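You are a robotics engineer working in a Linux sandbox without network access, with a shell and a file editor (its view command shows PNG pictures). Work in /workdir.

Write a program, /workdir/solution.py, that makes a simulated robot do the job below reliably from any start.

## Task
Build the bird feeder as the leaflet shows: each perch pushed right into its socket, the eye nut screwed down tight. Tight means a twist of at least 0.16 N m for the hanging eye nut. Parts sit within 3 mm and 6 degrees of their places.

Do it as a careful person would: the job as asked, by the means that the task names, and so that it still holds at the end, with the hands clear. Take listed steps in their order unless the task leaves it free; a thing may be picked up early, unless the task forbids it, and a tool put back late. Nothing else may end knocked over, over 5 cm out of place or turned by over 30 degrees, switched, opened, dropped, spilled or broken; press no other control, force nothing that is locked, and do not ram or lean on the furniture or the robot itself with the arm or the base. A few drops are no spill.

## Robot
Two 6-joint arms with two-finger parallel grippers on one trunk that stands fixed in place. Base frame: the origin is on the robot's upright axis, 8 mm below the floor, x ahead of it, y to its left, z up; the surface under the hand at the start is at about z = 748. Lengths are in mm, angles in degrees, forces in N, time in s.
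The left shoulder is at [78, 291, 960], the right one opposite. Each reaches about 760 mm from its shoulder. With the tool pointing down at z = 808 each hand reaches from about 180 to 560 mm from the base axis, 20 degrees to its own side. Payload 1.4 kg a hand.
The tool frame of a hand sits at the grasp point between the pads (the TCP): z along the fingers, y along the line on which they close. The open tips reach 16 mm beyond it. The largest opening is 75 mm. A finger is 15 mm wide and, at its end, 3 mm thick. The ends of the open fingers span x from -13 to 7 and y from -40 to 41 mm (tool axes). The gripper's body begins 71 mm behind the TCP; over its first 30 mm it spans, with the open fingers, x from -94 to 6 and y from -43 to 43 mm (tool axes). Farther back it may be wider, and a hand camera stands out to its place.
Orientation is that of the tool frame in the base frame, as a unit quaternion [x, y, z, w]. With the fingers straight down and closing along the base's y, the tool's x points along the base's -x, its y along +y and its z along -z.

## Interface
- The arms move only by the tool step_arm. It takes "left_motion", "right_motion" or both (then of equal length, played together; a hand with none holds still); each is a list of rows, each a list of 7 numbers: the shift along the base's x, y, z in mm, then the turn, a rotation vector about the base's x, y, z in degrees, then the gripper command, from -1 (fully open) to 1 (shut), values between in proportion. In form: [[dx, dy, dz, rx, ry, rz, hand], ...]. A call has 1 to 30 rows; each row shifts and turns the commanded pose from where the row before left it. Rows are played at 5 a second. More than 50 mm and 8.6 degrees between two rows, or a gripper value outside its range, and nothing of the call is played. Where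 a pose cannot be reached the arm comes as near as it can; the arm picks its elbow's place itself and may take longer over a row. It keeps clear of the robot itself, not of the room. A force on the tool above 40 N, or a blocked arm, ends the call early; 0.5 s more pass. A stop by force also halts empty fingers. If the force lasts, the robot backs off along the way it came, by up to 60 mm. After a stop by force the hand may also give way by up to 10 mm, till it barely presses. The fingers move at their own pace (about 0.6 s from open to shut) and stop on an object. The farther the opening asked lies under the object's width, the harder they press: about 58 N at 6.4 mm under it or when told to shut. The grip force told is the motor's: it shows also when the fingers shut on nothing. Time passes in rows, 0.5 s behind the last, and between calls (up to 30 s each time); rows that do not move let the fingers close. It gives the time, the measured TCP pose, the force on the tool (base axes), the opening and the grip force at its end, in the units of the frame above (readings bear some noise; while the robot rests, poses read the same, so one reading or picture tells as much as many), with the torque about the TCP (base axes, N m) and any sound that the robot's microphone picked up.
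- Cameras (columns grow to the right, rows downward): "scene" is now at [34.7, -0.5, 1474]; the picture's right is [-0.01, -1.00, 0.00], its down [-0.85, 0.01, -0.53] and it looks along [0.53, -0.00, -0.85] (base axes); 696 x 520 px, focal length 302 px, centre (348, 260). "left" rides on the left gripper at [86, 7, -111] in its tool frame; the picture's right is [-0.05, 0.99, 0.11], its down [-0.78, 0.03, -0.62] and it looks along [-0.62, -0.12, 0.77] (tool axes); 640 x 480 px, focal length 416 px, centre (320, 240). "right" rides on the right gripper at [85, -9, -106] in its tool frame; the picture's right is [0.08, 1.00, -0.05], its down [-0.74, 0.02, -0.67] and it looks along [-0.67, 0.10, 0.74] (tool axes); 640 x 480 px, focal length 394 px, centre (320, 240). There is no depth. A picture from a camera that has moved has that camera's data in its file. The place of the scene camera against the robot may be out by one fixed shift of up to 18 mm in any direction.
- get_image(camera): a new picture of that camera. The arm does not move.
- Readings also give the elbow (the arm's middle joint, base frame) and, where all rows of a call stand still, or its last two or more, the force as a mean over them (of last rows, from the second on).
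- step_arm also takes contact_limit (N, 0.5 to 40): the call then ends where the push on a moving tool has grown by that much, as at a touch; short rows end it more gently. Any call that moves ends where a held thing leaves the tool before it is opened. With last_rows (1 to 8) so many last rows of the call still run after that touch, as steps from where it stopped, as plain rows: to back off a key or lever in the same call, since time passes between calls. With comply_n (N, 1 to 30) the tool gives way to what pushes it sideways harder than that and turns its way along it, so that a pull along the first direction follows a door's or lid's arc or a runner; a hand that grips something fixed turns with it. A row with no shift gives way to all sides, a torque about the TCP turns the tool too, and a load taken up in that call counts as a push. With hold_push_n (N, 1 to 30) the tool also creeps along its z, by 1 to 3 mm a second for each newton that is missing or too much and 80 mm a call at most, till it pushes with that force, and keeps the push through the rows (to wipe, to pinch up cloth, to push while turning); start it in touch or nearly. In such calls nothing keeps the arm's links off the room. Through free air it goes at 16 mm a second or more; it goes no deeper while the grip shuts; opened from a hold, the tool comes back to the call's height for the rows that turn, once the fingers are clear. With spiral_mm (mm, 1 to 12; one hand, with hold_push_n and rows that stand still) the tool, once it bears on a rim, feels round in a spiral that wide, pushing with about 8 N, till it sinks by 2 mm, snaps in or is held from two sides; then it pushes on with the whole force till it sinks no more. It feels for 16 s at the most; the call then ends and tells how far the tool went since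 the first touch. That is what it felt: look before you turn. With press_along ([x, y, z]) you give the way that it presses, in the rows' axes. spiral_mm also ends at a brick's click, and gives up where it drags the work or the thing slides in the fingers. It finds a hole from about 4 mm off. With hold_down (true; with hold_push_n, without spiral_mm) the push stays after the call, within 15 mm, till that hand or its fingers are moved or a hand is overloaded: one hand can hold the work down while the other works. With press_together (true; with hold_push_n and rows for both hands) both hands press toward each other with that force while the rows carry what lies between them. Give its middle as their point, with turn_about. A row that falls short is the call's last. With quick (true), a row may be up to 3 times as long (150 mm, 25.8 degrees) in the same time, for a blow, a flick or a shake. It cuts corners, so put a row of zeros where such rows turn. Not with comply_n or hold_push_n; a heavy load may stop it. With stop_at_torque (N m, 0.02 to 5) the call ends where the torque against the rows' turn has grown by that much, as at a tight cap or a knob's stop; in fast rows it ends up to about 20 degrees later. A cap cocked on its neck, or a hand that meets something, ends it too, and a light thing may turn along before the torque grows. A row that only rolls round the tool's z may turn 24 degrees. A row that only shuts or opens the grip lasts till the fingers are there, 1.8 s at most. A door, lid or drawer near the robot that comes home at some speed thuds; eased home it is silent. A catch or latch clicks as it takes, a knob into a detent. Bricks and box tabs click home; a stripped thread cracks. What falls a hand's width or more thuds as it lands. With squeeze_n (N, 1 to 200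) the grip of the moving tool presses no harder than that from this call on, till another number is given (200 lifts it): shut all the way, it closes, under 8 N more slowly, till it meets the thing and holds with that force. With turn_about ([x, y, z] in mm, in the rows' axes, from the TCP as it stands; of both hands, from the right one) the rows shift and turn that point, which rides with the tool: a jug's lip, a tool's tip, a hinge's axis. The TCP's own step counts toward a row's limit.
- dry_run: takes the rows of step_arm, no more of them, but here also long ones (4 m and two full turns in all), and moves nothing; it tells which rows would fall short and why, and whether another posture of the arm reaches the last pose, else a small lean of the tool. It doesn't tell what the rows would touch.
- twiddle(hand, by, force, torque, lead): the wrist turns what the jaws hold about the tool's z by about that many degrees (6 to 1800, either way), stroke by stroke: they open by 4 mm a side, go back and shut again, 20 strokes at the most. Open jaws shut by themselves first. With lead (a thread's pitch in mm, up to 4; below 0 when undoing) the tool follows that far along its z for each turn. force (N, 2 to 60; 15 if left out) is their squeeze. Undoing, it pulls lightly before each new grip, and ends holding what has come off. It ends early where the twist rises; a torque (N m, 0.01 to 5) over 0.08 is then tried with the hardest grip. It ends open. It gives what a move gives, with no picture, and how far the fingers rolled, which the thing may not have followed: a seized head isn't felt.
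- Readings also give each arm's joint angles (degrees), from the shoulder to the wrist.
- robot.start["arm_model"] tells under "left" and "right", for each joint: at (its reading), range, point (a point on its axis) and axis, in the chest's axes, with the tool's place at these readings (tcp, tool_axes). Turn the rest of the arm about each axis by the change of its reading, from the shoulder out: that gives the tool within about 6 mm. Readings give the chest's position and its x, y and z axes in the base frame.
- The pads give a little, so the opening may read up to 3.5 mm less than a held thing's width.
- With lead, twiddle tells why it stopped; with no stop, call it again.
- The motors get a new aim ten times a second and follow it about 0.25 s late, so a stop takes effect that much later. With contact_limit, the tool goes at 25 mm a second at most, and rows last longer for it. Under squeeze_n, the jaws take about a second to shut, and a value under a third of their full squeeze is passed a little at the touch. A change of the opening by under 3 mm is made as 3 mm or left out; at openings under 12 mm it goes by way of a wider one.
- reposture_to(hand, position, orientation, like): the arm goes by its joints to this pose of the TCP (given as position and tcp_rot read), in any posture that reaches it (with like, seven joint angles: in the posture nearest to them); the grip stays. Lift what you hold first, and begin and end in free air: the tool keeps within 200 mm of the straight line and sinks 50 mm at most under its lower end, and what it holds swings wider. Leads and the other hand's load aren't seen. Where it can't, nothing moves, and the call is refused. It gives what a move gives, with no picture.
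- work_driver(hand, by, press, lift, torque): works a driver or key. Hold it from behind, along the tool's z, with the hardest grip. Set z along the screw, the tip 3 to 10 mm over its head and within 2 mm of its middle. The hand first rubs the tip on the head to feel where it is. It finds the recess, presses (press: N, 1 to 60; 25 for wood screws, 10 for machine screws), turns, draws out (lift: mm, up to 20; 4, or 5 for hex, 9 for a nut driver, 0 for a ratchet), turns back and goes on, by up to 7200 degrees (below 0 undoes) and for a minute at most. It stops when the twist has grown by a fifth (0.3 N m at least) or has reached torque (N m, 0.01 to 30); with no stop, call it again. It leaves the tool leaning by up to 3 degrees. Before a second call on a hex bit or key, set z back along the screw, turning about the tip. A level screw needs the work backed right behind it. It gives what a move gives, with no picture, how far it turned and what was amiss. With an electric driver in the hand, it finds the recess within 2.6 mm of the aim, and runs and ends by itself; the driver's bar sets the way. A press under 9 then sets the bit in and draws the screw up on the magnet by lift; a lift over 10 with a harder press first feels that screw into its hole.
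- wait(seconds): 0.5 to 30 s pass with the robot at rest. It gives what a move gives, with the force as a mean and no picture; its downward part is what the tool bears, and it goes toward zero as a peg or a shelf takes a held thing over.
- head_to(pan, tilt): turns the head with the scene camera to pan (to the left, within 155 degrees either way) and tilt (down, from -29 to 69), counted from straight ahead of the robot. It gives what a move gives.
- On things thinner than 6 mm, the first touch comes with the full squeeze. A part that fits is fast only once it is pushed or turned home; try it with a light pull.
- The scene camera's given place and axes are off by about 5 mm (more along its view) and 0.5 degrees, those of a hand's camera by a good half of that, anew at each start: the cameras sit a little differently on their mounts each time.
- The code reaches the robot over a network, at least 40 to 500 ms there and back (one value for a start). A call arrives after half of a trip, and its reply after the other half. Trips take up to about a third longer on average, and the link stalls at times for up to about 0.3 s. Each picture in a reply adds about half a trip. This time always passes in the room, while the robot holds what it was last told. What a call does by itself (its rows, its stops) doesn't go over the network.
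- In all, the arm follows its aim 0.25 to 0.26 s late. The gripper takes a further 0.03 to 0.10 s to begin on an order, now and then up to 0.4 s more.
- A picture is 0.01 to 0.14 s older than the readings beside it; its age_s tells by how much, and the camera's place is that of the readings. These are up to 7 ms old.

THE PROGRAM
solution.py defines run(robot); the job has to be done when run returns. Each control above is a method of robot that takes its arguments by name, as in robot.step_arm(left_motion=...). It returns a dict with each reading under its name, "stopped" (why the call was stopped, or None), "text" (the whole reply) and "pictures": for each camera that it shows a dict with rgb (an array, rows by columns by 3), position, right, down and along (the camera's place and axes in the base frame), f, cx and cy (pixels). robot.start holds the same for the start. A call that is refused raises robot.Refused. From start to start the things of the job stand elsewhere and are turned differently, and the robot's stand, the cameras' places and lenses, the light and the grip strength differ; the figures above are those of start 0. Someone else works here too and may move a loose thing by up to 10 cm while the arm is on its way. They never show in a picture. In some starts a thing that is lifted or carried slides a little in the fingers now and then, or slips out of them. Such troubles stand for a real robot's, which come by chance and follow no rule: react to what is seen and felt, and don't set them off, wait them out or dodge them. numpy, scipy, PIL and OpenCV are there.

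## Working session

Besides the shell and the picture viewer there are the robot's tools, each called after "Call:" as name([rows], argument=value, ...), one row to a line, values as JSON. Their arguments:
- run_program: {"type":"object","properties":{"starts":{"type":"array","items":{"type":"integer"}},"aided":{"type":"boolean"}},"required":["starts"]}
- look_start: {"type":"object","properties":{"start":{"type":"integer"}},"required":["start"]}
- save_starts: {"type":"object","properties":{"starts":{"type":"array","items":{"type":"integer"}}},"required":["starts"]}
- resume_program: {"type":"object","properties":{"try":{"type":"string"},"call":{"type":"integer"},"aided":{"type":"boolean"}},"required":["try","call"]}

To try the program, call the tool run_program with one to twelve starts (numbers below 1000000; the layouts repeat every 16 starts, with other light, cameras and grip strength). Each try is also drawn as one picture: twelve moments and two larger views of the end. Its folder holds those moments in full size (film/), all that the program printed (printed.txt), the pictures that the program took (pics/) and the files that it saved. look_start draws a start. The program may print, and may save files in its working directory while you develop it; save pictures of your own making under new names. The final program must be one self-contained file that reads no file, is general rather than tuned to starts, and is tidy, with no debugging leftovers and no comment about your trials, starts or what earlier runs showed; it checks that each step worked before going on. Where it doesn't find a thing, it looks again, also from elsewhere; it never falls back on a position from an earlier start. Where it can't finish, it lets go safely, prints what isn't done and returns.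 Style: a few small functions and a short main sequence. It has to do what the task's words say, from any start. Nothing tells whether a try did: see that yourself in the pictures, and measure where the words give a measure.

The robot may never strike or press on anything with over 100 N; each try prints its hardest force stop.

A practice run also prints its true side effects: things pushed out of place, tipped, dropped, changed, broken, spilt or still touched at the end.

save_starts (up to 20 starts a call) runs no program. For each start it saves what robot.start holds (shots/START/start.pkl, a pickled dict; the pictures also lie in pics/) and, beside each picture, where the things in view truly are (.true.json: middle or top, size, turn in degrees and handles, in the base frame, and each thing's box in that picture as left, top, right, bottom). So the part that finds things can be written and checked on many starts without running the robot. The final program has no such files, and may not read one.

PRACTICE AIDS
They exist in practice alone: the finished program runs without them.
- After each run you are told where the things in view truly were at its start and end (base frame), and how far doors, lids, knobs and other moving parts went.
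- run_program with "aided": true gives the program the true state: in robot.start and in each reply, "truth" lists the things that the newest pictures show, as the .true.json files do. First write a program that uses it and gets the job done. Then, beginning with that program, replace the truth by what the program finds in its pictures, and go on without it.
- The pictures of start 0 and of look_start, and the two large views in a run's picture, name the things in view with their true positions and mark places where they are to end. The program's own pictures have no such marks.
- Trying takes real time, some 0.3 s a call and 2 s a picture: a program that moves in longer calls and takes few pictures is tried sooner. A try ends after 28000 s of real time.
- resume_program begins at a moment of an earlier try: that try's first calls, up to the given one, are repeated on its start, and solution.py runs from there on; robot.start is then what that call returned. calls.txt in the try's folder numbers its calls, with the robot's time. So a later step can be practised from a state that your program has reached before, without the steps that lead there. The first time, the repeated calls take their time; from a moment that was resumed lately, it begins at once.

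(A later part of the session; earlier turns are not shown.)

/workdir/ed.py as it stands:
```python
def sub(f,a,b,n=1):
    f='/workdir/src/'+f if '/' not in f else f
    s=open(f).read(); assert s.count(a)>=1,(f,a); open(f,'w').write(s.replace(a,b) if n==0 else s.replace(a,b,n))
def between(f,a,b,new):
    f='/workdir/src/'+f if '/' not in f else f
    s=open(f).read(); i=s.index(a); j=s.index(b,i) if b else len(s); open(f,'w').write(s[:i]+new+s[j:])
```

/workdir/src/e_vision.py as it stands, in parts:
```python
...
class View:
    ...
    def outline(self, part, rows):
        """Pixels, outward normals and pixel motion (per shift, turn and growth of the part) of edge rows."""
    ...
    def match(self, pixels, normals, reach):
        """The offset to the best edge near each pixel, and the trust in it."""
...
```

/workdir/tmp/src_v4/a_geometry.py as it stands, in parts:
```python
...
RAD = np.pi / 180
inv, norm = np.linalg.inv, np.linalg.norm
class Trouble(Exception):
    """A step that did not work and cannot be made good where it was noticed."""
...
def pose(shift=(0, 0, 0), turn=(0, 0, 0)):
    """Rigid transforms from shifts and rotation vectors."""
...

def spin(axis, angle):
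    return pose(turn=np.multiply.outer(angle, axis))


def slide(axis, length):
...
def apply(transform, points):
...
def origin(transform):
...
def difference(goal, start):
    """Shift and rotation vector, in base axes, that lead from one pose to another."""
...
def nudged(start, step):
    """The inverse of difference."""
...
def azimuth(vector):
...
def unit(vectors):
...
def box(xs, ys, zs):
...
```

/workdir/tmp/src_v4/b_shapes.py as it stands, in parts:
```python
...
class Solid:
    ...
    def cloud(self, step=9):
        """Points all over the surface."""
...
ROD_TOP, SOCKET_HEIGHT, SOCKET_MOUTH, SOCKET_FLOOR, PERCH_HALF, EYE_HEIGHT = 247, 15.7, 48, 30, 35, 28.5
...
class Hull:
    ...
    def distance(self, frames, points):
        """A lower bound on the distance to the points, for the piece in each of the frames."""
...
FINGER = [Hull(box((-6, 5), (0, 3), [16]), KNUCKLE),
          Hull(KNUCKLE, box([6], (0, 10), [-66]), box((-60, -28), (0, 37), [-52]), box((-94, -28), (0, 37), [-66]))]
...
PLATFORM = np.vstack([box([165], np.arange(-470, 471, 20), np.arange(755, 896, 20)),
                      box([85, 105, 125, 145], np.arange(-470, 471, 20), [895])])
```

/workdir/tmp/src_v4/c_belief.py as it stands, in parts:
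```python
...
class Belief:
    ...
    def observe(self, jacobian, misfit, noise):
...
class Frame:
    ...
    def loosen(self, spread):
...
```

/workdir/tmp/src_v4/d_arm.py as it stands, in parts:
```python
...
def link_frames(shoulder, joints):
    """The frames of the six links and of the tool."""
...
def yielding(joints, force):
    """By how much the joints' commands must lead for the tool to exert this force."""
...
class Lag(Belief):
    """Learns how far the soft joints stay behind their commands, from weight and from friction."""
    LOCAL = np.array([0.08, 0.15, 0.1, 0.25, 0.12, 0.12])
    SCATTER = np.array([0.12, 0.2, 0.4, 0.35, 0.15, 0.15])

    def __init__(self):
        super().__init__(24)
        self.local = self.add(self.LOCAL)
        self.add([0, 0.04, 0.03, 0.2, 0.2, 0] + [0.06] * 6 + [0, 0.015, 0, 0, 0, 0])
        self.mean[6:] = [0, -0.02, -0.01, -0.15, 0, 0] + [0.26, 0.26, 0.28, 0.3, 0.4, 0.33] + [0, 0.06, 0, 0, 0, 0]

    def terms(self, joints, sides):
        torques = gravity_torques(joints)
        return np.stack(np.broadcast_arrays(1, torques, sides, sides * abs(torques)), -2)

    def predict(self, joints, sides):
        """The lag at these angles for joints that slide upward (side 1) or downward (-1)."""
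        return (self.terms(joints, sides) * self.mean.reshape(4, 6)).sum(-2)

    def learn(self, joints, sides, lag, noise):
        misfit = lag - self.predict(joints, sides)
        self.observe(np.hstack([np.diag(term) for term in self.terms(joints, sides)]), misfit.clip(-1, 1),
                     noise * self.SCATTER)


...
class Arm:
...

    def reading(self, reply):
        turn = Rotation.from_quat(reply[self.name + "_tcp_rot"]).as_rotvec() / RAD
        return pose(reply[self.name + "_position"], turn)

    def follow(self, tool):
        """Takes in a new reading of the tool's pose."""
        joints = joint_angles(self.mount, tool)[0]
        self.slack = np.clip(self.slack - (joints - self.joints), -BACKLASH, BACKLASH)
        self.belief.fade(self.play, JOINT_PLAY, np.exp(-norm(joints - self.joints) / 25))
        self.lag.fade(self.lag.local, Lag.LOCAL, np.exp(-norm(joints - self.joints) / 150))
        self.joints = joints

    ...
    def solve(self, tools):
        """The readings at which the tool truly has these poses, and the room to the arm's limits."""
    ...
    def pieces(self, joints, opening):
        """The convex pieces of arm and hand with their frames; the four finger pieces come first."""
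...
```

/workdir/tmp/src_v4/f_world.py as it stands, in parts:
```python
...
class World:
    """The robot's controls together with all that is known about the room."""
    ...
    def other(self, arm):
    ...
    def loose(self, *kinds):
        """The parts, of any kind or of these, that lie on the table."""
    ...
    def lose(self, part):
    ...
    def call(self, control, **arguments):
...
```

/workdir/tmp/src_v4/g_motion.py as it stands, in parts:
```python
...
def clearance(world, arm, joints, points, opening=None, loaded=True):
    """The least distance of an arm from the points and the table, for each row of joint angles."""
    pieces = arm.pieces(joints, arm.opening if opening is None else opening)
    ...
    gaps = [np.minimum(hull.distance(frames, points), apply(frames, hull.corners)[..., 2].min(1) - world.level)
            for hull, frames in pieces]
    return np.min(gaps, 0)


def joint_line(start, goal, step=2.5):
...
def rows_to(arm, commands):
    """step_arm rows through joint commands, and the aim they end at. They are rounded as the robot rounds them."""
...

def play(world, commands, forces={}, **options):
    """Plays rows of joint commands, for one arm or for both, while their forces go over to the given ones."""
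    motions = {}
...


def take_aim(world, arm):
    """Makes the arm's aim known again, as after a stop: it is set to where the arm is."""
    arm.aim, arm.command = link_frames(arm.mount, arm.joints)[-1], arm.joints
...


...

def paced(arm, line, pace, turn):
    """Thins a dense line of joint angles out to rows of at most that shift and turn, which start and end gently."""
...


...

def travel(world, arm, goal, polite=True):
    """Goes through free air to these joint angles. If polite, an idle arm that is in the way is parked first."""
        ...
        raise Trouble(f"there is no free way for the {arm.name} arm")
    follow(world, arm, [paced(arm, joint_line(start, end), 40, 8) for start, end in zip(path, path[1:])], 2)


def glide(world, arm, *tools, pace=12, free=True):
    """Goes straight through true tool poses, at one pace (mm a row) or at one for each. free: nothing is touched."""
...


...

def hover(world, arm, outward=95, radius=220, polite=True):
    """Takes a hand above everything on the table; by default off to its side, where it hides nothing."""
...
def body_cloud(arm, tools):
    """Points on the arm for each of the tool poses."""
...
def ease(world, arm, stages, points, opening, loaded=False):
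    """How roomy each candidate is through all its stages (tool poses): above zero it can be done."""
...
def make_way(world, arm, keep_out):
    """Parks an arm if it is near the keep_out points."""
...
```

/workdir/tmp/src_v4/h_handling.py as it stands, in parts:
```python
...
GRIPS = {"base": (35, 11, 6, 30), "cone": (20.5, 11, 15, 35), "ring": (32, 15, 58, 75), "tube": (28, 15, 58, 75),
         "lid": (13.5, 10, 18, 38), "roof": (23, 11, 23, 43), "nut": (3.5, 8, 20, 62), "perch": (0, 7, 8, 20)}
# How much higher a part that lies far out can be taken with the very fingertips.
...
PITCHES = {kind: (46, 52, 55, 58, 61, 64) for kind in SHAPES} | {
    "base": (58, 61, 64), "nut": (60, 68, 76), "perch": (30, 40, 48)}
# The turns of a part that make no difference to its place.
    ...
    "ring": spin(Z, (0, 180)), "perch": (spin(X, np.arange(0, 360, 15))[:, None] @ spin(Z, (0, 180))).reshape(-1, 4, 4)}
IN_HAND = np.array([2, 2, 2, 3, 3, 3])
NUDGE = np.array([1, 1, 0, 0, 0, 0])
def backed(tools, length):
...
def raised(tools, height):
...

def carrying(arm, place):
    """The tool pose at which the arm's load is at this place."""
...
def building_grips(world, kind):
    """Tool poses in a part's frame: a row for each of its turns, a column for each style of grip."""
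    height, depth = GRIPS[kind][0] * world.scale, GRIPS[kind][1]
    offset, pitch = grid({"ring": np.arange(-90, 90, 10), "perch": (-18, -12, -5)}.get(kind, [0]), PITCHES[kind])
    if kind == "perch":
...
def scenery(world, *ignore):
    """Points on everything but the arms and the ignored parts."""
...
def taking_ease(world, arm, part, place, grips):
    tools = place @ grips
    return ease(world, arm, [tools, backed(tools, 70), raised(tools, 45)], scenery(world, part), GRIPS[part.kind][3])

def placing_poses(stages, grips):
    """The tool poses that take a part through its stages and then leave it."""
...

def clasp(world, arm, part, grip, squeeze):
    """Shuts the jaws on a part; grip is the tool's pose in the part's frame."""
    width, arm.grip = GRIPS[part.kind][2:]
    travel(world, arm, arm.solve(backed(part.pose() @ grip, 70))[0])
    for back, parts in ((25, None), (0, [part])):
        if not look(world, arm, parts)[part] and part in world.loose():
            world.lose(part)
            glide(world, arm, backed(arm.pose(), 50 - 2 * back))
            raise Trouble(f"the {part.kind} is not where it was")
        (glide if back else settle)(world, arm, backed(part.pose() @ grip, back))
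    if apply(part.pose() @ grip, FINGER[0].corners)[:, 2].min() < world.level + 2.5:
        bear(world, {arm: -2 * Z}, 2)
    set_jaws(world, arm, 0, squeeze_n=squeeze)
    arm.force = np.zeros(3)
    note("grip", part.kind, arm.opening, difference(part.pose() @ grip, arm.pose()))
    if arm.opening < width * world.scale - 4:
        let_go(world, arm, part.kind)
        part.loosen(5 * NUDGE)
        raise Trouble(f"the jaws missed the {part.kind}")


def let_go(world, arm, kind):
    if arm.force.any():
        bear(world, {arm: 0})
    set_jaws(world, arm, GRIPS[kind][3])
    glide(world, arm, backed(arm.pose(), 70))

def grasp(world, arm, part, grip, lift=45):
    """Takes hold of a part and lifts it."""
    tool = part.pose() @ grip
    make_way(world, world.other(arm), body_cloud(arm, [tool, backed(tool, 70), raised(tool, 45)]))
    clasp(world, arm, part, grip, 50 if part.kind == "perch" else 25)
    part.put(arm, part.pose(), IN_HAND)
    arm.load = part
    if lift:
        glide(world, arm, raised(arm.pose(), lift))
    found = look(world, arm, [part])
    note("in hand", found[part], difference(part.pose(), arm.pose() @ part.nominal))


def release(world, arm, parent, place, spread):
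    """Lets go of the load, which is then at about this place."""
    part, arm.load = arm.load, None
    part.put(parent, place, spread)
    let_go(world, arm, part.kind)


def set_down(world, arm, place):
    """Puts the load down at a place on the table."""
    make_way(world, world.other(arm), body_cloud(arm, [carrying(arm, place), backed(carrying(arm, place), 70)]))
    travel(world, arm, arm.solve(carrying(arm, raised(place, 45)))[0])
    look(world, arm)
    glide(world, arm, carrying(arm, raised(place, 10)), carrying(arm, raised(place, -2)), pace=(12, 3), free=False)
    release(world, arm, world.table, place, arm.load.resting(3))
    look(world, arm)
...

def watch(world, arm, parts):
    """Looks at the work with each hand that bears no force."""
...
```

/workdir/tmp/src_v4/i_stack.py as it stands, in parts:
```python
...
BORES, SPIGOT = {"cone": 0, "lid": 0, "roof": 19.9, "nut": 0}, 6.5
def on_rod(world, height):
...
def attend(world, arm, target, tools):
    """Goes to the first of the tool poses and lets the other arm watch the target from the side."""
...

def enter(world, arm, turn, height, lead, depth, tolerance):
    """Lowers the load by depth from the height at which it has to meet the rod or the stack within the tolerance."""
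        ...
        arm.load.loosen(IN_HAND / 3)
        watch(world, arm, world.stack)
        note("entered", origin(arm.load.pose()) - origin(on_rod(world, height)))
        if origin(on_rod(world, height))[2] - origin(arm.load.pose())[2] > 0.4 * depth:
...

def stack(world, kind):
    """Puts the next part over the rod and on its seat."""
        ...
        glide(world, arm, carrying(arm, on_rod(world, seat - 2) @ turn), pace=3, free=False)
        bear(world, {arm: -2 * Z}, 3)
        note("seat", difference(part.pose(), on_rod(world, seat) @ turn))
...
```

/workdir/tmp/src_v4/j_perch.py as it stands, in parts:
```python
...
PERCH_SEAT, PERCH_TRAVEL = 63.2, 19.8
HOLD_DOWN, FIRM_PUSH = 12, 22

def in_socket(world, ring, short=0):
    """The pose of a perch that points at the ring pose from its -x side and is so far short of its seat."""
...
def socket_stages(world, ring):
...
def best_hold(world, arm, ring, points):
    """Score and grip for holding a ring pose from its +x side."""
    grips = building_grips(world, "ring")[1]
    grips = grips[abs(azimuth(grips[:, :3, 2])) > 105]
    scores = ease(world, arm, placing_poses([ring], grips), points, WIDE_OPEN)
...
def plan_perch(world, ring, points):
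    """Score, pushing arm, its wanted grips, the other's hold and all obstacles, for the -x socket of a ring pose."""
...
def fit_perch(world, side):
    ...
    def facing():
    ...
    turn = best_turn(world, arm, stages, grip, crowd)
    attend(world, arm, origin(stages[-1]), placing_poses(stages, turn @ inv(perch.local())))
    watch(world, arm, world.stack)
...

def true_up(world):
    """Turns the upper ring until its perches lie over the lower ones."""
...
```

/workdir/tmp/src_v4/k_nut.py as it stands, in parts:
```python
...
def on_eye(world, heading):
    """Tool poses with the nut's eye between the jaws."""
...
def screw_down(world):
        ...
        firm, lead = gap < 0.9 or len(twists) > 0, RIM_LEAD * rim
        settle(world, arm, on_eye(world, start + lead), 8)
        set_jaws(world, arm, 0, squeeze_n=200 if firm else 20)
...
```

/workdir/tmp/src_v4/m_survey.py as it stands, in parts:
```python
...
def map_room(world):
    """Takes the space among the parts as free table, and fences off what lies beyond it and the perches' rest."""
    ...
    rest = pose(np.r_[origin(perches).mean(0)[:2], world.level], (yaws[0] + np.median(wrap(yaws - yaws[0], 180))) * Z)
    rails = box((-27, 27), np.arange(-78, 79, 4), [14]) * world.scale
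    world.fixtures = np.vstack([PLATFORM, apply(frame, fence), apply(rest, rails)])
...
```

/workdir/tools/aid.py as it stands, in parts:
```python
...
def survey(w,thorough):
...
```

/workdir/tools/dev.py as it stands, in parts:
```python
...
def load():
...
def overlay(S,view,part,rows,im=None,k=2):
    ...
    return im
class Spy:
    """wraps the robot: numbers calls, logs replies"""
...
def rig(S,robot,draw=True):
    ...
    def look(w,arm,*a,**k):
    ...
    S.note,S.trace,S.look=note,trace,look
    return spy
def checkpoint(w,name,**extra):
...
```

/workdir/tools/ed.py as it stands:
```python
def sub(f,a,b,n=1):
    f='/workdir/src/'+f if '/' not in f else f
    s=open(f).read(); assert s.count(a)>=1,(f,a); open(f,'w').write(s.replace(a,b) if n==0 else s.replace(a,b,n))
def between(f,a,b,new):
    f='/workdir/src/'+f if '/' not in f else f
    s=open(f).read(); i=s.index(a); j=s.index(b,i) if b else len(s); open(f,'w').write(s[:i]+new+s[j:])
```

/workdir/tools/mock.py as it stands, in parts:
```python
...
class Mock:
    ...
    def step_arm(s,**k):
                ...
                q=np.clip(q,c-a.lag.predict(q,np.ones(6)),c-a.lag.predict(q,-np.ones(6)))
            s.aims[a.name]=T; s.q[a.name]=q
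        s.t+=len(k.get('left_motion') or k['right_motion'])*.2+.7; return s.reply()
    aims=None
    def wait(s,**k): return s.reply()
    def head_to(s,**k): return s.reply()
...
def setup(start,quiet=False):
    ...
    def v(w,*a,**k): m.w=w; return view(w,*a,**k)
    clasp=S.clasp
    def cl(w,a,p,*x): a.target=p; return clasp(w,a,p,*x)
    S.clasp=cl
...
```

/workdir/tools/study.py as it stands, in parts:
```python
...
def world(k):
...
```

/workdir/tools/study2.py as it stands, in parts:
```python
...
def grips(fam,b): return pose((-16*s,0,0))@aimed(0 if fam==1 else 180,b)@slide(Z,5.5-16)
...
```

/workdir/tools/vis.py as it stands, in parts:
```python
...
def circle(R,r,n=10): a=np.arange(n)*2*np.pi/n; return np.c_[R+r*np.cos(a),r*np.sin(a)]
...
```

```bash
cd /workdir; python - <<'E'
from ed import *
sub('b_shapes.py','''np.arange(-470, 471, 20), [895])])''','''np.arange(-470, 471, 20), [895]),
                      box([60], (-40, 0, 40), np.arange(910, 1400, 30))])''')
sub('d_arm.py','''    LOCAL = np.array([0.08, 0.15, 0.1, 0.25, 0.12, 0.12])
    SCATTER = np.array([0.12, 0.2, 0.4, 0.35, 0.15, 0.15])
''','''    LOCAL = np.array([0.03, 0.1, 0.1, 0.2, 0.1, 0.06])
    SCATTER = np.array([0.3, 0.4, 0.6, 0.7, 0.5, 0.5])
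''')
sub('d_arm.py','''        self.mean[6:] = [0, -0.02, -0.01, -0.15, 0, 0] + [0.26, 0.26, 0.28, 0.3, 0.4, 0.33] + [0, 0.06, 0, 0, 0, 0]''',
'''        self.mean[12:] = [0.22, 0.2, 0.2, 0.35, 0.35, 0.3] + [0, 0.06, 0.04, 0, 0, 0]''')
sub('g_motion.py','''            for hull, frames in pieces]
    return np.min(gaps, 0)''','''            for hull, frames in pieces]
    outward = (spin(Z, -joints[:, 0]) @ link_frames(np.eye(4), joints)[4])[:, 0, 3]
    return np.min(gaps + [outward - 70], 0)''')
between('g_motion.py','def play(','def paced(','''def subdivided(commands, counts):
    return np.vstack([np.linspace(a, b, count + 1)[1:] for a, b, count in zip(commands, commands[1:], counts)])


def compose(commands, forces):
    """Rows and final aim for each arm that goes through joint commands while its force goes over to a given one."""
    lines, counts = {}, 1
    for arm, joints in commands.items():
        joints = np.vstack([arm.command, joints])
        lines[arm] = joints + yielding(joints, np.linspace(arm.force, forces.get(arm, arm.force), len(joints)))
        aims = link_frames(arm.mount, lines[arm])[-1]
        lengths = norm(difference(aims[1:], aims[:-1]).reshape(-1, 2, 3), axis=2)
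        counts = np.maximum(counts, (lengths / (46, 8.1)).max(1).astype(int) + 1)
    return {arm: rows_to(arm, subdivided(line, counts)) for arm, line in lines.items()}


def play(world, commands, forces={}, **options):
    """Plays rows of joint commands, for one arm or for both."""
    motions = {}
    for arm, (rows, aim) in compose(commands, forces).items():
        motions[arm.name + "_motion"] = rows
        arm.aim, arm.command, arm.force = aim, commands[arm][-1], forces.get(arm, arm.force) * np.ones(3)
    for first in range(0, len(rows), 30):
        reply = world.call("step_arm", **{key: rows[first:first + 30] for key, rows in motions.items()}, **options)
        if reply["stopped"] or "out of reach" in reply["text"]:
            note("STOPPED", reply["stopped"], [line for line in reply["text"].splitlines() if "out of reach" in line])
            for arm in commands:
                take_aim(world, arm)
            raise Trouble(f"a move ended early ({reply['stopped'] or 'out of reach'})")
    return reply


def take_aim(world, arm):
    """Makes the arm's aim known again after a stop: it is set to where the arm is."""
    here = link_frames(arm.mount, arm.joints)[-1]
    position, turn = origin(here).round(1), Rotation.from_matrix(here[:3, :3]).as_quat().round(3)
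    arm.aim, arm.command, arm.force = quaternion_pose(position, turn), arm.joints, np.zeros(3)
    with suppress(world.robot.Refused):
        world.call("reposture_to", hand=arm.name, position=position.tolist(), orientation=turn.tolist(), like=arm.posture)


def bear(world, forces, rows=5):
    """Lets arms push, from where they are, with these forces, or with as much of them as the robot allows."""
    commands = {arm: np.linspace(arm.command, arm.joints + arm.lag.predict(arm.joints, 0), rows + 1)[1:] for arm in forces}
    while max(norm(force) for force in forces.values()) > 2.5:
        trial = world.robot.dry_run(**{arm.name + "_motion": plan[0] for arm, plan in compose(commands, forces).items()})
        if "short by" not in trial["text"]:
            break
        note("DRY", trial["text"])
        forces = {arm: 0.8 * force for arm, force in forces.items()}
    play(world, commands, forces)


def set_jaws(world, arm, opening, **options):
    arm.grip = opening
    play(world, {arm: np.tile(arm.command, (2, 1))}, **options)


''')
between('g_motion.py','def follow(','def travel(','''def led(arm, legs):
    """Commands that lead the joints along legs of rows, ahead of them by their lag, and the last leg's sides."""
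    starts = [arm.joints] + [leg[-1] for leg in legs]
    sides = [np.clip((leg[-1] - start) / 0.15, -1, 1) for leg, start in zip(legs, starts)]
    return np.vstack([leg + arm.lag.predict(leg, side) for leg, side in zip(legs, sides)]), sides[-1]


def move_freely(world, arm, commands, sides, noise):
    """Plays commands that should touch nothing, and learns from where the joints come to rest."""
    play(world, {arm: commands})
    lag = arm.command - arm.joints
    if abs(lag).max() > 3.5:
        note("LAG", lag)
        take_aim(world, arm)
        raise Trouble(f"the {arm.name} arm is held back")
    arm.lag.learn(arm.joints, sides, lag, noise)


''')
sub('g_motion.py','''    follow(world, arm, [paced(arm, joint_line(start, end), 40, 8) for start, end in zip(path, path[1:])], 2)''',
'''    move_freely(world, arm, *led(arm, [paced(arm, joint_line(*leg), 40, 7.5) for leg in zip(path, path[1:])]), 1)''')
between('g_motion.py','def glide(','def hover(','''def straight(arm, tool, pace):
    """Legs of rows that take the tool straight to a true pose, at a pace in mm a row."""
    way = difference(tool, arm.pose())
    shares = np.linspace(0, 1, int(norm(way * (1, 1, 1, 3, 3, 3)) / 30) + 2)[1:, None]
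    line = arm.solve(nudged(np.array([arm.pose()] * len(shares)), shares * way))[0]
    rows = paced(arm, np.vstack([arm.joints, line]), pace, 6)
    return np.array_split(rows, min(len(shares), len(rows)))


def glide(world, arm, tool, pace=12):
    """Goes straight to a tool pose, to within a few millimetres."""
    return play(world, {arm: led(arm, straight(arm, tool, pace))[0]})


def tremor(count):
    """Offsets for so many rows that shake the joints loose from their friction, fading toward the end."""
    sizes = np.minimum(1.05 + 0.16 * np.arange(count), 2.5) * (-1) ** np.arange(count)
    return np.outer(np.r_[0, sizes[1:]][::-1], (0.25, 0.6, -0.45, 0.4, 0.4, 0.3))


def settle(world, arm, tool, tolerance=2, tries=3):
    """Goes straight and exactly to a tool pose, and tells by how much it is still off."""
    for _ in range(tries):
        line = straight(arm, tool, 8)
        goal = line[-1][-1]
        if norm(origin(tool) - origin(arm.pose())) > 10:
            approach, rest = led(arm, line)[0], np.tile(goal, (11, 1))
        else:
            approach, rest = np.zeros((0, 6)), np.vstack([np.linspace(arm.joints, goal, 5)] + [goal] * 9)
        move_freely(world, arm, np.vstack([approach, rest + arm.lag.predict(goal, 0) + tremor(len(rest))]), 0, 0.28)
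        error = norm(origin(tool) - origin(arm.pose()))
        note("settle", difference(tool, arm.pose()))
        if error < tolerance:
            break
    return error


def stir(world, arm, way, radius):
    """Shakes the tool round in a spiral across the way that it presses, so that its load finds a hole."""
    phase = np.linspace(0, 1, 30)
    offsets = spin(way, 900 * phase)[:, :3, :3] @ unit(np.cross(way, X + Z)) * radius * np.sin(np.pi * phase)[:, None]
    play(world, {arm: arm.command + arm.solve(pose(offsets) @ arm.pose())[0] - arm.joints + tremor(30)})


''')
between('d_arm.py','    def reading(','    def follow(','''    def reading(self, reply):
        return quaternion_pose(reply[self.name + "_position"], reply[self.name + "_tcp_rot"])

''')
sub('a_geometry.py','''def spin(''','''def quaternion_pose(shift, quaternion):
    return pose(shift, Rotation.from_quat(quaternion).as_rotvec() / RAD)


def spin(''')

# handling
sub('h_handling.py','"perch": (0, 7, 8, 20)}','"perch": (0, 6.5, 8, 24)}')
sub('h_handling.py','"perch": (30, 40, 48)}','"perch": (16, 24, 32, 40)}')
sub('h_handling.py','"perch": (-18, -12, -5)}','"perch": (-16, -11, -5)}')
sub('h_handling.py','IN_HAND = np.array([2, 2, 2, 3, 3, 3])','IN_HAND = np.array([2.5, 2.5, 2.5, 4, 4, 4])')
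sub('h_handling.py','''def carrying(arm, place):''','''def poised(kind, tools):
    """The tool poses from which the last stretch to these grips begins."""
    if kind != "perch":
        return backed(tools, 22)
    return pose(14 * unit(Z - tools[..., 2:3, 1] * tools[..., :3, 1])) @ tools


def carrying(arm, place):''')
sub('h_handling.py','''    return ease(world, arm, [tools, backed(tools, 70), raised(tools, 45)], scenery(world, part), GRIPS[part.kind][3])''',
'''    stages = [tools, poised(part.kind, tools), backed(tools, 70), raised(tools, 45)]
    return ease(world, arm, stages, scenery(world, part), GRIPS[part.kind][3])''')
between('h_handling.py','def clasp(','def let_go(','''def clasp(world, arm, part, grip, squeeze):
    """Shuts the jaws on a part; grip is the tool's pose in the part's frame."""
    width, arm.grip = GRIPS[part.kind][2:]
    travel(world, arm, arm.solve(backed(part.pose() @ grip, 70))[0])
    if not look(world, arm)[part] and part in world.loose():
        world.lose(part)
        raise Trouble(f"the {part.kind} is not where it was")
    settle(world, arm, poised(part.kind, part.pose() @ grip), 3)
    look(world, arm, [part])
    reached = settle(world, arm, part.pose() @ grip) < 4.5
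    if reached:
        on_table = apply(arm.pose(), FINGER[0].corners)[:, 2].min() < world.level + 3
        if on_table:
            bear(world, {arm: -2 * Z}, 2)
        set_jaws(world, arm, 0, squeeze_n=squeeze)
        if on_table:
            bear(world, {arm: 0}, 2)
    note("grip", part.kind, arm.opening, difference(part.pose() @ grip, arm.pose()))
    if not reached or arm.opening < width * world.scale - 4:
        let_go(world, arm, part.kind)
        part.loosen(5 * NUDGE)
        raise Trouble(f"the jaws missed the {part.kind}")


''')
between('h_handling.py','def grasp(','def release(','''def grasp(world, arm, part, grip, lift=45):
    """Takes hold of a part and lifts it."""
    tool = part.pose() @ grip
    make_way(world, world.other(arm), body_cloud(arm, [tool, backed(tool, 70), raised(tool, 45)]))
    clasp(world, arm, part, grip, 40 if part.kind == "perch" else 25)
    part.put(arm, part.pose(), IN_HAND)
    arm.load = part
    if lift:
        glide(world, arm, raised(arm.pose(), lift))
    found = look(world, arm, [part])
    note("in hand", found[part], difference(part.pose(), arm.pose() @ part.nominal))


def centre_load(arm):
    """Tells the belief that the jaws keep the axis of their load in the plane midway between them."""
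    local, axis = arm.load.local(), X if arm.load.kind == "perch" else Z
    points = np.outer(origin(inv(local)) @ axis + np.array([-30, 30]), axis)
    jacobian = np.zeros((2, len(arm.belief.mean)))
    jacobian[:, arm.load.index] = np.c_[[local[1, :3]] * 2, np.cross(points, local[1, :3]) * RAD]
    arm.belief.observe(jacobian, -apply(local, points)[:, 1], (1, 1))


''')
sub('h_handling.py','''    glide(world, arm, carrying(arm, raised(place, 10)), carrying(arm, raised(place, -2)), pace=(12, 3), free=False)
''','''    glide(world, arm, carrying(arm, raised(place, -2)), 5)
''')
between('h_handling.py','def watch(','','''def watch(world, arm):
    """Looks at the stack and the load with both hands. If the load isn't found, it has slid: it is sought more widely."""
    views = [world.view(eye) for eye in (arm, world.other(arm))]
    for view in views:
        for part in world.stack:
            fit(view, part)
    for doubt in (0.2, 1, 2):
        arm.load.loosen(doubt * IN_HAND)
        centre_load(arm)
        if False not in [fit(view, arm.load) for view in (views[::-1] if arm.load.kind == "perch" else views)]:
            break


def line_up(world, arm, place, lead, way, tolerance):
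    """Brings the load to 5 mm short of place(), until its lead point is seen to lie on the line along way."""
    for attempt in range(6):
        settle(world, arm, carrying(arm, slide(way, -5) @ place()), 1.3)
        watch(world, arm)
        miss = apply(place(), lead) - apply(arm.load.pose(), lead)
        note("line up", miss)
        if norm(np.cross(miss, way)) < tolerance * (1 + attempt / 4):
            break


def enter(world, arm, place, lead, way, tolerance):
    """Feels the load, lead point first, into an opening that it meets at place() on its way."""

    def depth():
        return (apply(arm.load.pose(), lead) - apply(place(), lead)) @ way

    for attempt in range(5):
        line_up(world, arm, place, lead, way, tolerance)
        settle(world, arm, carrying(arm, slide(way, 2.5) @ place()), tries=1)
        note("thrust", depth())
        bear(world, {arm: 2 * way}, 3)
        for radius in (2, 4):
            note("pressed", depth())
            if depth() < 4:
                stir(world, arm, way, radius)
        bear(world, {arm: 0}, 2)
        note("entered", depth(), apply(arm.load.pose(), lead) - apply(place(), lead))
        if depth() > 3.3:
            watch(world, arm)
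            if depth() > 2.5 and norm(np.cross(apply(arm.load.pose(), lead) - apply(place(), lead), way)) < 5:
                return
        glide(world, arm, slide(way, -6 - depth()) @ arm.pose(), 4)
        world.stack[0].loosen(NUDGE / 2)
        watch(world, arm)
    raise Trouble(f"the {arm.load.kind} does not go in")


''')
between('i_stack.py','def enter(','def stack(','')
between('i_stack.py','    watch(world, arm, world.stack)\n    if kind in BORES','        bear(world, {arm: -2 * Z}, 3)','''    watch(world, arm)
    meeting = ROD_TOP - BORES[kind] if kind in BORES else seat + SPIGOT
    if kind not in BORES:
        glide(world, arm, carrying(arm, on_rod(world, seat + 45) @ turn), 15)
        watch(world, arm)
    enter(world, arm, lambda: on_rod(world, meeting) @ turn, BORES.get(kind, 0) * Z, -Z, 1.2)
    if kind != "nut":
        if kind in BORES:
            glide(world, arm, carrying(arm, on_rod(world, seat + 10) @ turn), 15)
        glide(world, arm, carrying(arm, on_rod(world, seat - 2) @ turn), 3)
''')
sub('k_nut.py',', free=False)',')',0)
sub('k_nut.py','on_eye(world, start + lead), 8)','on_eye(world, start + lead))')
sub('z_main.py',', free=False)',')',0)
sub('z_main.py','''        take_aim(world, arm)
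''','')
sub('j_perch.py',', free=False)',')',0)
sub('j_perch.py','''    glide(world, arm, arm.pose())
''','')
sub('j_perch.py','grips = grips[abs(azimuth(grips[:, :3, 2])) > 105]','grips = grips[abs(abs(azimuth(grips[:, :3, 2])) - 110) < 25]')
sub('j_perch.py','HOLD_DOWN, FIRM_PUSH = 12, 22','HOLD_DOWN, FIRM_PUSH = 12, 12')
between('j_perch.py','    attend(world, arm, origin(stages[-1])','def true_up(','''    tools = placing_poses(stages, turn @ inv(perch.local()))
    make_way(world, holder, body_cloud(arm, tools))
    travel(world, arm, arm.solve(tools[0])[0])
    look(world, arm, world.stack)
    perch.loosen(IN_HAND)
    centre_load(arm)
    clasp(world, holder, ring, spin(Z, side) @ hold, 40)
    world.stack[0].loosen(NUDGE / 2)
    ring.loosen((0.5, 0.5, 0.2, 0.5, 0.5, 2))
    watch(world, arm)
    way, tip = facing()[:3, 0], turn[0, :3] * PERCH_HALF * world.scale
    glide(world, arm, carrying(arm, in_socket(world, facing(), PERCH_TRAVEL + 10) @ turn), 8)
    watch(world, arm)
    enter(world, arm, lambda: in_socket(world, facing(), PERCH_TRAVEL - 1) @ turn, tip, way, 1.2)
    bear(world, {arm: 2 * way, holder: -6 * Z - 3 * way}, 3)
    glide(world, arm, carrying(arm, in_socket(world, facing()) @ turn), 4)
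    note("slid", origin(inv(in_socket(world, facing())) @ perch.pose()))
    bear(world, {arm: FIRM_PUSH * way, holder: -HOLD_DOWN * Z - FIRM_PUSH * way})
    note("pushed", origin(inv(in_socket(world, facing())) @ perch.pose()))
    bear(world, {arm: 0, holder: 0})
    note("relaxed", origin(inv(in_socket(world, facing())) @ perch.pose()))
    release(world, arm, ring, in_socket(world, facing()), (4, 0.3, 0.3, 0, 1, 1))
    let_go(world, holder, "ring")
    world.stack[0].loosen(2 * NUDGE)
    ring.loosen((0.5, 0.5, 0.2, 0.5, 0.5, 3))
    found = look(world, holder, world.stack + [perch])[perch]
    look(world, arm, world.stack + [perch])
    short = -(inv(in_socket(world, facing())) @ perch.pose())[0, 3]
    note("PERCHED", found, short, azimuth(ring.pose()[:3, 0]))
    if not found or short > 2:
        raise Trouble("a perch is not home")


''')
sub('m_survey.py','rails = box((-27, 27), np.arange(-78, 79, 4), [14]) * world.scale','rails = box((-27.5, -23.5, 23.5, 27.5), np.arange(-78, 79, 4), [16]) * world.scale')

# dev rig: one note per picture, snapshots
between('/workdir/tools/dev.py','    cur={}','    return spy','''    cur={}; note0=note
    def flush():
        for v,c in list(cur.items()):
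            del cur[v]; note0(f'  look{v.n}',v.name,' '.join(c['txt']))
            if draw:
                im=None
                for part,(px,ok) in c['rows'].items(): im=dots(v,px,ok,im)
                if im is not None: cv2.imwrite(f'o{v.n:04d}.jpg',im[...,::-1],[1,85])
    def note(*a): flush(); note0(*a)
    def trace(view,part,rows,share,sur):
        c=cur.setdefault(view,dict(txt=[],rows={})); c['txt'].append(f'{part.kind}:{share:.2f}/{sur:.0f}'.replace(':0.',':.'))
        if draw: px,n,_=view.outline(part,rows); d,t=view.match(px,n,2); c['rows'][part]=px,(abs(d)<1)&(t>.3)
    view0=S.World.view
    def view(w,arm=None):
        v=view0(w,arm); v.n,v.name=spy.n,arm.name if arm else 'scene'
        if draw:
            import zlib; w.robot=None
            with open('views.pkl','ab') as fh: pickle.dump((v.n,v.name,zlib.compress(pickle.dumps(w),1)),fh)
            w.robot=spy
        return v
    S.note,S.trace,S.World.view=note,trace,view
''')
sub('/workdir/tools/dev.py','class Spy:','''def dots(view,px,ok,im=None,k=2):
    import cv2,numpy as np
    if im is None: im=overlay(None,view,None,[])
    for u,a in zip(px,ok): cv2.circle(im,tuple(np.rint((u+.5)*k-.5).astype(int)),1,(0,255,255) if a else (255,0,255),-1)
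    return im
class Spy:''')
sub('/workdir/tools/mock.py','    def wait(s,**k)','    def dry_run(s,**k): return dict(text="ok")\n    def wait(s,**k)')
sub('/workdir/tools/mock.py',"            s.aims[a.name]=T;","            if len(rows)>3 and (rows[-2,:6]@rows[-1,:6]<0) and (rows[-2,:6]@rows[-3,:6]<0): q=c-a.lag.predict(q,0)\n            s.aims[a.name]=T;")
E
cp tmp/exp_full.py exp.py; cat tools/mall.sh; time tools/mall.sh 0 1 2 3 4 5 6 7 8 9 10 11 12 13 14 15
```

```text
#!/bin/bash
# runs the mock on the given starts and prints one line each
export OMP_NUM_THREADS=1 OPENBLAS_NUM_THREADS=1
cd /workdir; echo "$@" | tr ' ' '\n' | xargs -P2 -I{} sh -c 'python tools/mock.py {} > tmp/mock_{}.txt 2>&1'
for k in "$@"; do f=tmp/mock/$k/notes.txt
echo "$k: $(grep LINE $f | tail -1 | cut -d' ' -f5- | tr -s ' ') R:$(grep RELAY $f | cut -d' ' -f5 | tr '\n' ' ')$(grep -c DRAG $f) $(grep -E 'STEP|DONE' $f | tail -1) $(tail -1 tmp/mock_$k.txt | cut -c1-80)"; rm tmp/mock_$k.txt; done
0: 0 [3 3 0 0 0 0 0 0 3 1 1 0 0 0 0 0 2 3] R:0 [34 t44 w4] STEP cone sol.Trouble: the cone does not go in
1: 70 [3 3 3 3 3 0 0 4 4 0 0 2 1 2 3 3 3 2] R:0 [34 t43 w6] STEP cone sol.Trouble: the cone does not go in
2: 20 [3 3 3 3 0 0 0 1 0 0 0 0 0 0 1 2 1 3] R:0 [92 t144 w5] STEP first perch AssertionError
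3: 20 [3 2 4 0 0 0 0 1 0 0 1 0 2 2 0 0 0 0] R:0 [34 t42 w4] STEP cone sol.Trouble: the cone does not go in
4: 140 [0 0 0 1 2 1 0 3 0 0 0 0 0 2 3 2 0 0] R:0 [34 t43 w4] STEP cone sol.Trouble: the cone does not go in
5: 0 [4 3 3 3 1 1 2 2 2 0 0 0 0 0 0 0 4 4] R:0 [601 t931 w18] STEP upper tube sol.Trouble: the tube does not go in
6: 160 [2 2 2 2 0 0 0 3 0 2 0 0 2 2 2 3 3 3] R:0 [325 t553 w11] STEP upper tube sol.Trouble: there is no free way for the left arm
7: 10 [2 3 2 1 0 0 0 0 0 0 0 0 0 0 3 3 3 3] R:0 [358 t561 w12] STEP lower tube sol.Trouble: the tube does not go in
8: 160 [3 2 2 0 0 0 0 0 0 0 0 0 0 0 0 4 5 3] R:0 [34 t43 w4] STEP cone sol.Trouble: the cone does not go in
9: 100 [0 0 0 0 0 0 0 0 0 2 2 0 0 0 0 0 0 1] R:0 [34 t42 w2] STEP cone sol.Trouble: the cone does not go in
10: 30 [2 2 2 4 0 0 0 0 1 1 0 0 0 2 1 2 2 2] R:0 [34 t43 w4] STEP cone sol.Trouble: the cone does not go in
11: 90 [0 0 2 2 0 0 0 1 0 3 0 0 2 0 0 0 0 0] R:0 [34 t44 w3] STEP cone sol.Trouble: the cone does not go in
12: 10 [4 4 4 2 0 0 0 1 0 0 0 0 0 0 0 2 3 4] R:0 [34 t43 w4] STEP cone sol.Trouble: the cone does not go in
13: 70 [4 4 4 0 0 0 2 5 1 0 2 2 1 1 0 3 3 4] R:0 [34 t44 w6] STEP cone sol.Trouble: the cone does not go in
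14: 110 [0 0 2 0 0 0 0 0 0 1 0 3 2 0 0 1 1 0] R:0 [34 t43 w3] STEP cone sol.Trouble: the cone does not go in
15: 80 [0 0 0 0 0 0 0 0 1 0 0 0 1 0 0 0 0 0] R:1 [48 t68 w3] STEP cone sol.Trouble: the cone does not go in
real	2m26.853s
user	4m35.738s
sys	0m1.449s
```

```bash
cd /workdir; python - <<'E'
from ed import *
sub('h_handling.py','"perch": (0, 6.5, 8, 24)}','"perch": (0, 6.5, 8, 19)}')
sub('/workdir/tools/mock.py','    clasp=S.clasp\n','''    S.yielding=lambda q,f:0*q; S.enter=lambda w,a,place,lead,way,tol:S.settle(w,a,S.carrying(a,S.slide(way,5)@place()))
    clasp=S.clasp
''')
E
cat > tmp/ln.py <<'E'
import sys; sys.path.insert(0,'/workdir/tools'); from mock import *
for st in map(int,sys.argv[1:]):
    S,m=setup(st); exec(open('/workdir/tools/aid.py').read(),S.__dict__); w=S.World(dev.rig(S,m,False)); S.survey(w,False); S.map_room(w)
    pts=S.scenery(w,*w.loose('cone')); print(st,S.origin(w.stack[0].pose())[:2],round(w.scale,2))
    for seat in (S.SEATS[2],S.SEATS[4]):
        o=[]
        for line in range(0,360,10):
            p=S.plan_perch(w,S.on_rod(w,seat)@S.spin(S.Z,line-w.line),pts); o.append('.' if p[0]<=0 else p[1].name[0]+str(int(p[0])))
        print('  ',' '.join(o[:18]),'|',' '.join(o[18:]))
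E
export OMP_NUM_THREADS=1 OPENBLAS_NUM_THREADS=1; (python tmp/ln.py 0 3 4 > tmp/b0.txt & python tmp/ln.py 8 9 14 > tmp/b1.txt; wait); cat tmp/b0.txt tmp/b1.txt
```

```text
0 [489.  36.] 1.0
   r4 r4 r4 r5 r5 r7 . . r3 r0 r0 . . . l0 r2 r2 l2 | r2 l2 r0 . . . . . l7 l6 l6 l5 l2 . . l0 l2 l4
   l12 r12 r12 r12 r12 r12 r12 r12 r12 r12 r11 r9 r4 r3 r3 r4 r4 r4 | l4 l4 l4 l4 l2 l7 l12 l12 l5 l5 l5 l5 l12 l12 l12 l12 l12 l12
3 [528.  56.] 1.04
   r5 r5 r5 r7 r4 r5 r5 r5 r7 . r1 r3 r2 r0 . . . l1 | l2 l2 l2 . . . . l1 . . l1 l0 l1 l2 l4 l3 l6 l5
   l12 r12 r12 r12 r12 r12 r12 r12 r12 r12 r12 r12 r12 r12 r10 r9 r4 r4 | r4 r4 l4 l4 l4 l5 l12 l12 l12 l8 l8 l7 l12 l12 l12 l12 l12 l12
4 [366. 108.] 0.96
   . . . r3 r3 r5 r5 r5 r4 r1 r0 . . l2 l3 r2 l3 l3 | r3 l3 l3 r2 r2 r0 . l2 . . l2 l5 l6 l4 l3 l2 . .
   r8 r8 r10 r12 r12 r12 r12 r12 r12 r12 r7 r8 r8 r12 r12 r12 r5 r4 | l4 l4 l4 l4 l4 l4 l6 l11 l1 l8 l12 l12 l12 l12 l12 l12 l10 l6
8 [ 534. -105.] 1.05
   l4 r2 r5 r5 r7 r4 r5 r2 r1 . . . . . . r2 r2 r3 | r2 l2 r1 . . . l1 . . . . . l5 l7 l5 l5 l5 l3
   l12 r12 r12 r12 r12 r12 r12 r10 r12 r12 r12 r12 r8 r4 r4 r4 r4 r4 | r4 l4 l9 l12 l12 l12 l12 l12 l12 l12 l12 l10 l12 l12 l12 l12 l12 l12
9 [607. -66.] 0.99
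   . . . . r3 r5 r5 r7 r1 r2 r1 . . . . . . r2 | . . . . . . . . . l1 l2 l3 l3 l0 l3 l2 l2 l3
   . . r6 r12 r12 r12 r12 r12 r12 r12 r12 r12 r11 r3 r1 r4 r4 r2 | r2 l3 l4 l10 l10 l11 l12 l12 l12 l12 l12 l12 l12 l12 l12 l12 l12 l12
14 [490. 263.] 1.0
   . . r2 r4 r5 r5 r3 r1 r2 r2 r3 r4 r2 . . l1 l1 l2 | l2 l2 l2 l1 . . . . . l0 . l7 l4 l5 l4 l4 l2 l1
   . . r6 r12 r12 r12 r5 r8 r12 r12 r12 r12 r12 r12 r12 r12 r3 l2 | l4 l4 l4 . . . . . l3 l8 l8 l5 l7 l7 l12 l12 l9 .
```

```bash
cd /workdir; cat > tmp/ln.py <<'E'
import sys; sys.path.insert(0,'/workdir/tools'); from mock import *
names='tip tip fin fin palm palm2 boom lens wrist fore upper'.split()
def why(S,w,arm,tools,groups,opening):
    best=(99,'')
    for si,T in enumerate(tools):
        q,room=arm.solve(T[None]); best=min(best,(room[0]-3,f'reach{si}'))
        for nm,(h,fr) in zip(names,arm.pieces(q,opening)):
            best=min(best,(S.apply(fr,h.corners)[...,2].min()-w.level,f'{nm}-table{si}'),*[(h.distance(fr,p)[0],f'{nm}-{g}{si}') for g,p in groups])
    return f'{best[0]:.0f}:{best[1]}'
for st in map(int,sys.argv[1:]):
    S,m=setup(st); exec(open('/workdir/tools/aid.py').read(),S.__dict__); w=S.World(dev.rig(S,m,False)); S.survey(w,False); S.map_room(w)
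    for lab,pts in(('all',S.scenery(w,*w.loose('cone'))),('bare',S.scenery(w,*w.loose(*S.KIT[:9])))):
      print(st,lab); G=[(p.kind,p.cloud()) for p in w.parts if p.kind!='cone' and (lab=='all' or p.kind in('base','perch'))]+[('fix',w.fixtures)]
      for line in (50,70,90,110,130,230,250,270,290,310):
        ring=S.on_rod(w,S.SEATS[2])@S.spin(S.Z,line-w.line); arm=w.arms[line<180]; ho=w.other(arm); hs,hold=S.best_hold(w,ho,ring,pts)
        txt=f'  {line} hold {hs:.0f} az{S.azimuth(hold[:3,2]):.0f} '+why(S,w,ho,S.placing_poses([ring],hold),G,75)
        bc=S.body_cloud(ho,[ring@hold]); rc=S.apply(ring,S.CLOUDS['ring']*w.scale); crowd=np.vstack([pts,bc,rc]); g=S.building_grips(w,'perch').reshape(-1,4,4); stg=S.socket_stages(w,ring)
        e=S.ease(w,arm,S.placing_poses(stg,g),crowd,19); b=g[e.argmax()]
        print(txt,f'| push {e.max():.0f} lean{np.degrees(np.arcsin(b[0,2])):.0f} roll{np.degrees(np.arcsin(b[2,1])):.0f} x{b[0,3]:.0f}',why(S,w,arm,S.placing_poses(stg,b),G+[('holder',bc),('ring',rc)],19))
E
export OMP_NUM_THREADS=1 OPENBLAS_NUM_THREADS=1; (python tmp/ln.py 3 > tmp/b0.txt & python tmp/ln.py 8 > tmp/b1.txt; wait); paste tmp/b0.txt tmp/b1.txt
```

```text
3 all	8 all
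  50 hold 13 az-100 13:palm-base0 | push 6 lean40 roll15 x-22 5:tip-base2	  50 hold 8 az-100 8:palm-base0 | push 4 lean40 roll30 x-22 4:tip-base2
  70 hold 13 az-120 13:palm-base0 | push 6 lean40 roll15 x-22 5:tip-base2	  70 hold 9 az-100 8:palm-base0 | push 2 lean40 roll15 x-22 2:fin-holder2
  90 hold 13 az-100 13:palm-base0 | push -0 lean24 roll0 x-20 -14:palm-holder2	  90 hold 9 az-100 8:palm-base0 | push -0 lean-24 roll75 x15 -11:palm-holder3
  110 hold 13 az-120 13:palm-base0 | push 3 lean40 roll-15 x-22 3:fin-holder2	  110 hold 10 az-100 9:palm-base0 | push -0 lean24 roll-60 x-20 -0:fin-holder2
  130 hold 13 az-130 13:palm-base0 | push 1 lean32 roll-60 x-21 1:tip-base2	  130 hold 10 az-120 9:palm-base0 | push -1 lean-24 roll60 x15 -8:wrist-holder2
  230 hold 13 az130 13:palm-base0 | push -0 lean16 roll60 x-19 -5:palm-holder2	  230 hold 13 az120 13:palm-base0 | push -1 lean32 roll60 x-16 -6:wrist-ring2
  250 hold 13 az110 13:palm-base0 | push 1 lean40 roll15 x-17 1:palm-holder2	  250 hold 13 az100 13:palm-base0 | push -0 lean24 roll15 x-15 -14:palm2-holder2
  270 hold 13 az90 13:palm-base0 | push -0 lean40 roll30 x-17 -11:lens-ring1	  270 hold 13 az90 14:palm-base0 | push -0 lean32 roll0 x-10 -13:fin-holder2
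  290 hold 13 az90 13:palm-base0 | push 0 lean40 roll-30 x-22 0:fin-tube1	  290 hold 13 az90 14:palm-base0 | push -0 lean32 roll0 x-10 -13:fin-holder2
  310 hold 13 az90 13:palm-base0 | push 3 lean32 roll-30 x-21 2:tip-base2	  310 hold 13 az130 13:palm-base0 | push 7 lean40 roll0 x-22 7:tip-base2
3 bare	8 bare
  50 hold 13 az-110 13:palm-base0 | push 6 lean40 roll15 x-22 5:tip-base2	  50 hold 9 az-130 8:palm-base0 | push 7 lean40 roll0 x-22 7:tip-base2
  70 hold 13 az-130 13:palm-base0 | push 8 lean40 roll0 x-22 7:tip-base2	  70 hold 9 az-100 8:palm-base0 | push 2 lean40 roll15 x-22 2:fin-holder2
  90 hold 13 az-100 13:palm-base0 | push -0 lean24 roll0 x-20 -14:palm-holder2	  90 hold 9 az-100 8:palm-base0 | push -0 lean-24 roll75 x15 -11:palm-holder3
  110 hold 13 az-120 13:palm-base0 | push 3 lean40 roll-15 x-22 3:fin-holder2	  110 hold 10 az-100 9:palm-base0 | push 2 lean32 roll-60 x-21 1:tip-base2
  130 hold 13 az-130 13:palm-base0 | push 1 lean32 roll-60 x-21 1:tip-base2	  130 hold 10 az-120 9:palm-base0 | push -1 lean-24 roll60 x15 -8:wrist-holder2
  230 hold 13 az130 13:palm-base0 | push -0 lean16 roll60 x-19 -5:palm-holder2	  230 hold 13 az120 13:palm-base0 | push 1 lean32 roll60 x-21 1:fin-holder2
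  250 hold 13 az110 13:palm-base0 | push 1 lean32 roll45 x-21 1:tip-base2	  250 hold 13 az100 13:palm-base0 | push 2 lean40 roll60 x-22 2:tip-base2
  270 hold 13 az90 13:palm-base0 | push 1 lean40 roll60 x-22 1:tip-base2	  270 hold 13 az90 14:palm-base0 | push 2 lean40 roll60 x-22 1:tip-base2
  290 hold 13 az90 13:palm-base0 | push 2 lean40 roll-30 x-22 2:tip-base2	  290 hold 13 az90 14:palm-base0 | push 4 lean40 roll-30 x-22 4:tip-base2
  310 hold 13 az90 13:palm-base0 | push 3 lean40 roll-30 x-22 3:tip-base2	  310 hold 13 az130 13:palm-base0 | push 7 lean40 roll0 x-22 7:tip-base2
```

```bash
cd /workdir; python - <<'E'
from ed import *
between('j_perch.py','def best_hold(','def plan_perch(','''def best_hold(world, arm, ring, points):
    """Score and grip for holding a ring pose away from its -x side, but so that the camera still sees that side."""
    grips = building_grips(world, "ring")[1]
    grips = grips[abs(azimuth(grips[:, :3, 2])) < 145]
    scores = ease(world, arm, placing_poses([ring], grips), points, WIDE_OPEN)
    best = (np.minimum(scores, 6) * (100 - abs(abs(azimuth(grips[:, :3, 2])) - 132)) + scores).argmax()
    return scores[best], grips[best]


''')
E
time tools/mall.sh 0 1 2 3 4 5 6 7 8 9 10 11 12 13 14 15
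```

```text
0: 90 [3 3 0 0 0 0 2 0 5 6 4 0 0 0 0 3 2 3] R:nut 0 [556 t995 w14] DONE 
1: 80 [3 3 3 3 3 0 0 4 6 5 5 5 5 2 3 3 3 3] R:nut 0 [555 t1013 w15] DONE 
2: 80 [3 3 3 0 0 0 0 1 5 0 0 1 0 2 1 2 3 3] R:nut 0 [546 t970 w14] DONE 
3: 100 [3 3 0 0 0 0 0 4 4 4 5 5 3 1 0 0 0 1] R:nut 0 [547 t979 w14] DONE 
4: 140 [0 0 0 3 3 1 0 3 0 0 1 0 0 3 4 3 0 0] R:nut 0 [554 t981 w14] DONE 
5: 100 [3 2 2 2 3 1 2 4 3 1 4 2 0 0 0 0 3 3] R:nut 0 [332 t596 w11] STEP eye nut sol.Trouble: there is no free way for the right arm
6: 100 [3 3 3 3 0 0 0 3 1 4 6 5 5 2 2 3 3 3] R:nut 0 [560 t1012 w16] DONE 
7: 70 [3 2 3 1 0 0 3 5 2 0 2 0 0 0 3 3 3 3] R:nut 0 [553 t995 w14] DONE 
8: 90 [2 2 2 0 0 1 4 5 6 6 1 0 0 0 0 0 3 3] R:tube nut 0 [559 t990 w14] DONE 
9: 100 [0 0 0 0 0 0 0 0 0 2 4 0 0 0 0 0 3 3] R:tube 0 [562 t1033 w11] DONE 
10: 170 [3 3 3 0 0 0 0 0 3 2 2 0 3 2 0 2 3 3] R:ring nut 0 [562 t1012 w15] DONE 
11: 100 [0 0 3 3 0 0 0 4 0 2 5 4 2 0 0 0 0 0] R:0 [548 t1010 w11] DONE 
12: 0 [3 2 2 2 2 2 3 2 1 0 1 0 0 0 0 2 3 3] R:0 [534 t974 w13] DONE 
13: 100 [3 3 3 0 0 0 4 5 5 5 6 5 2 1 0 3 2 3] R:0 [530 t958 w13] DONE 
14: 110 [0 0 2 3 0 0 0 0 0 1 0 4 3 2 0 1 0 0] R:nut 0 [553 t986 w12] DONE 
15: 90 [0 0 2 4 2 0 0 0 0 5 2 3 3 0 0 2 0 0] R:nut 1 [568 t1032 w13] DONE 
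real	2m6.748s
user	4m5.830s
sys	0m1.673s
```

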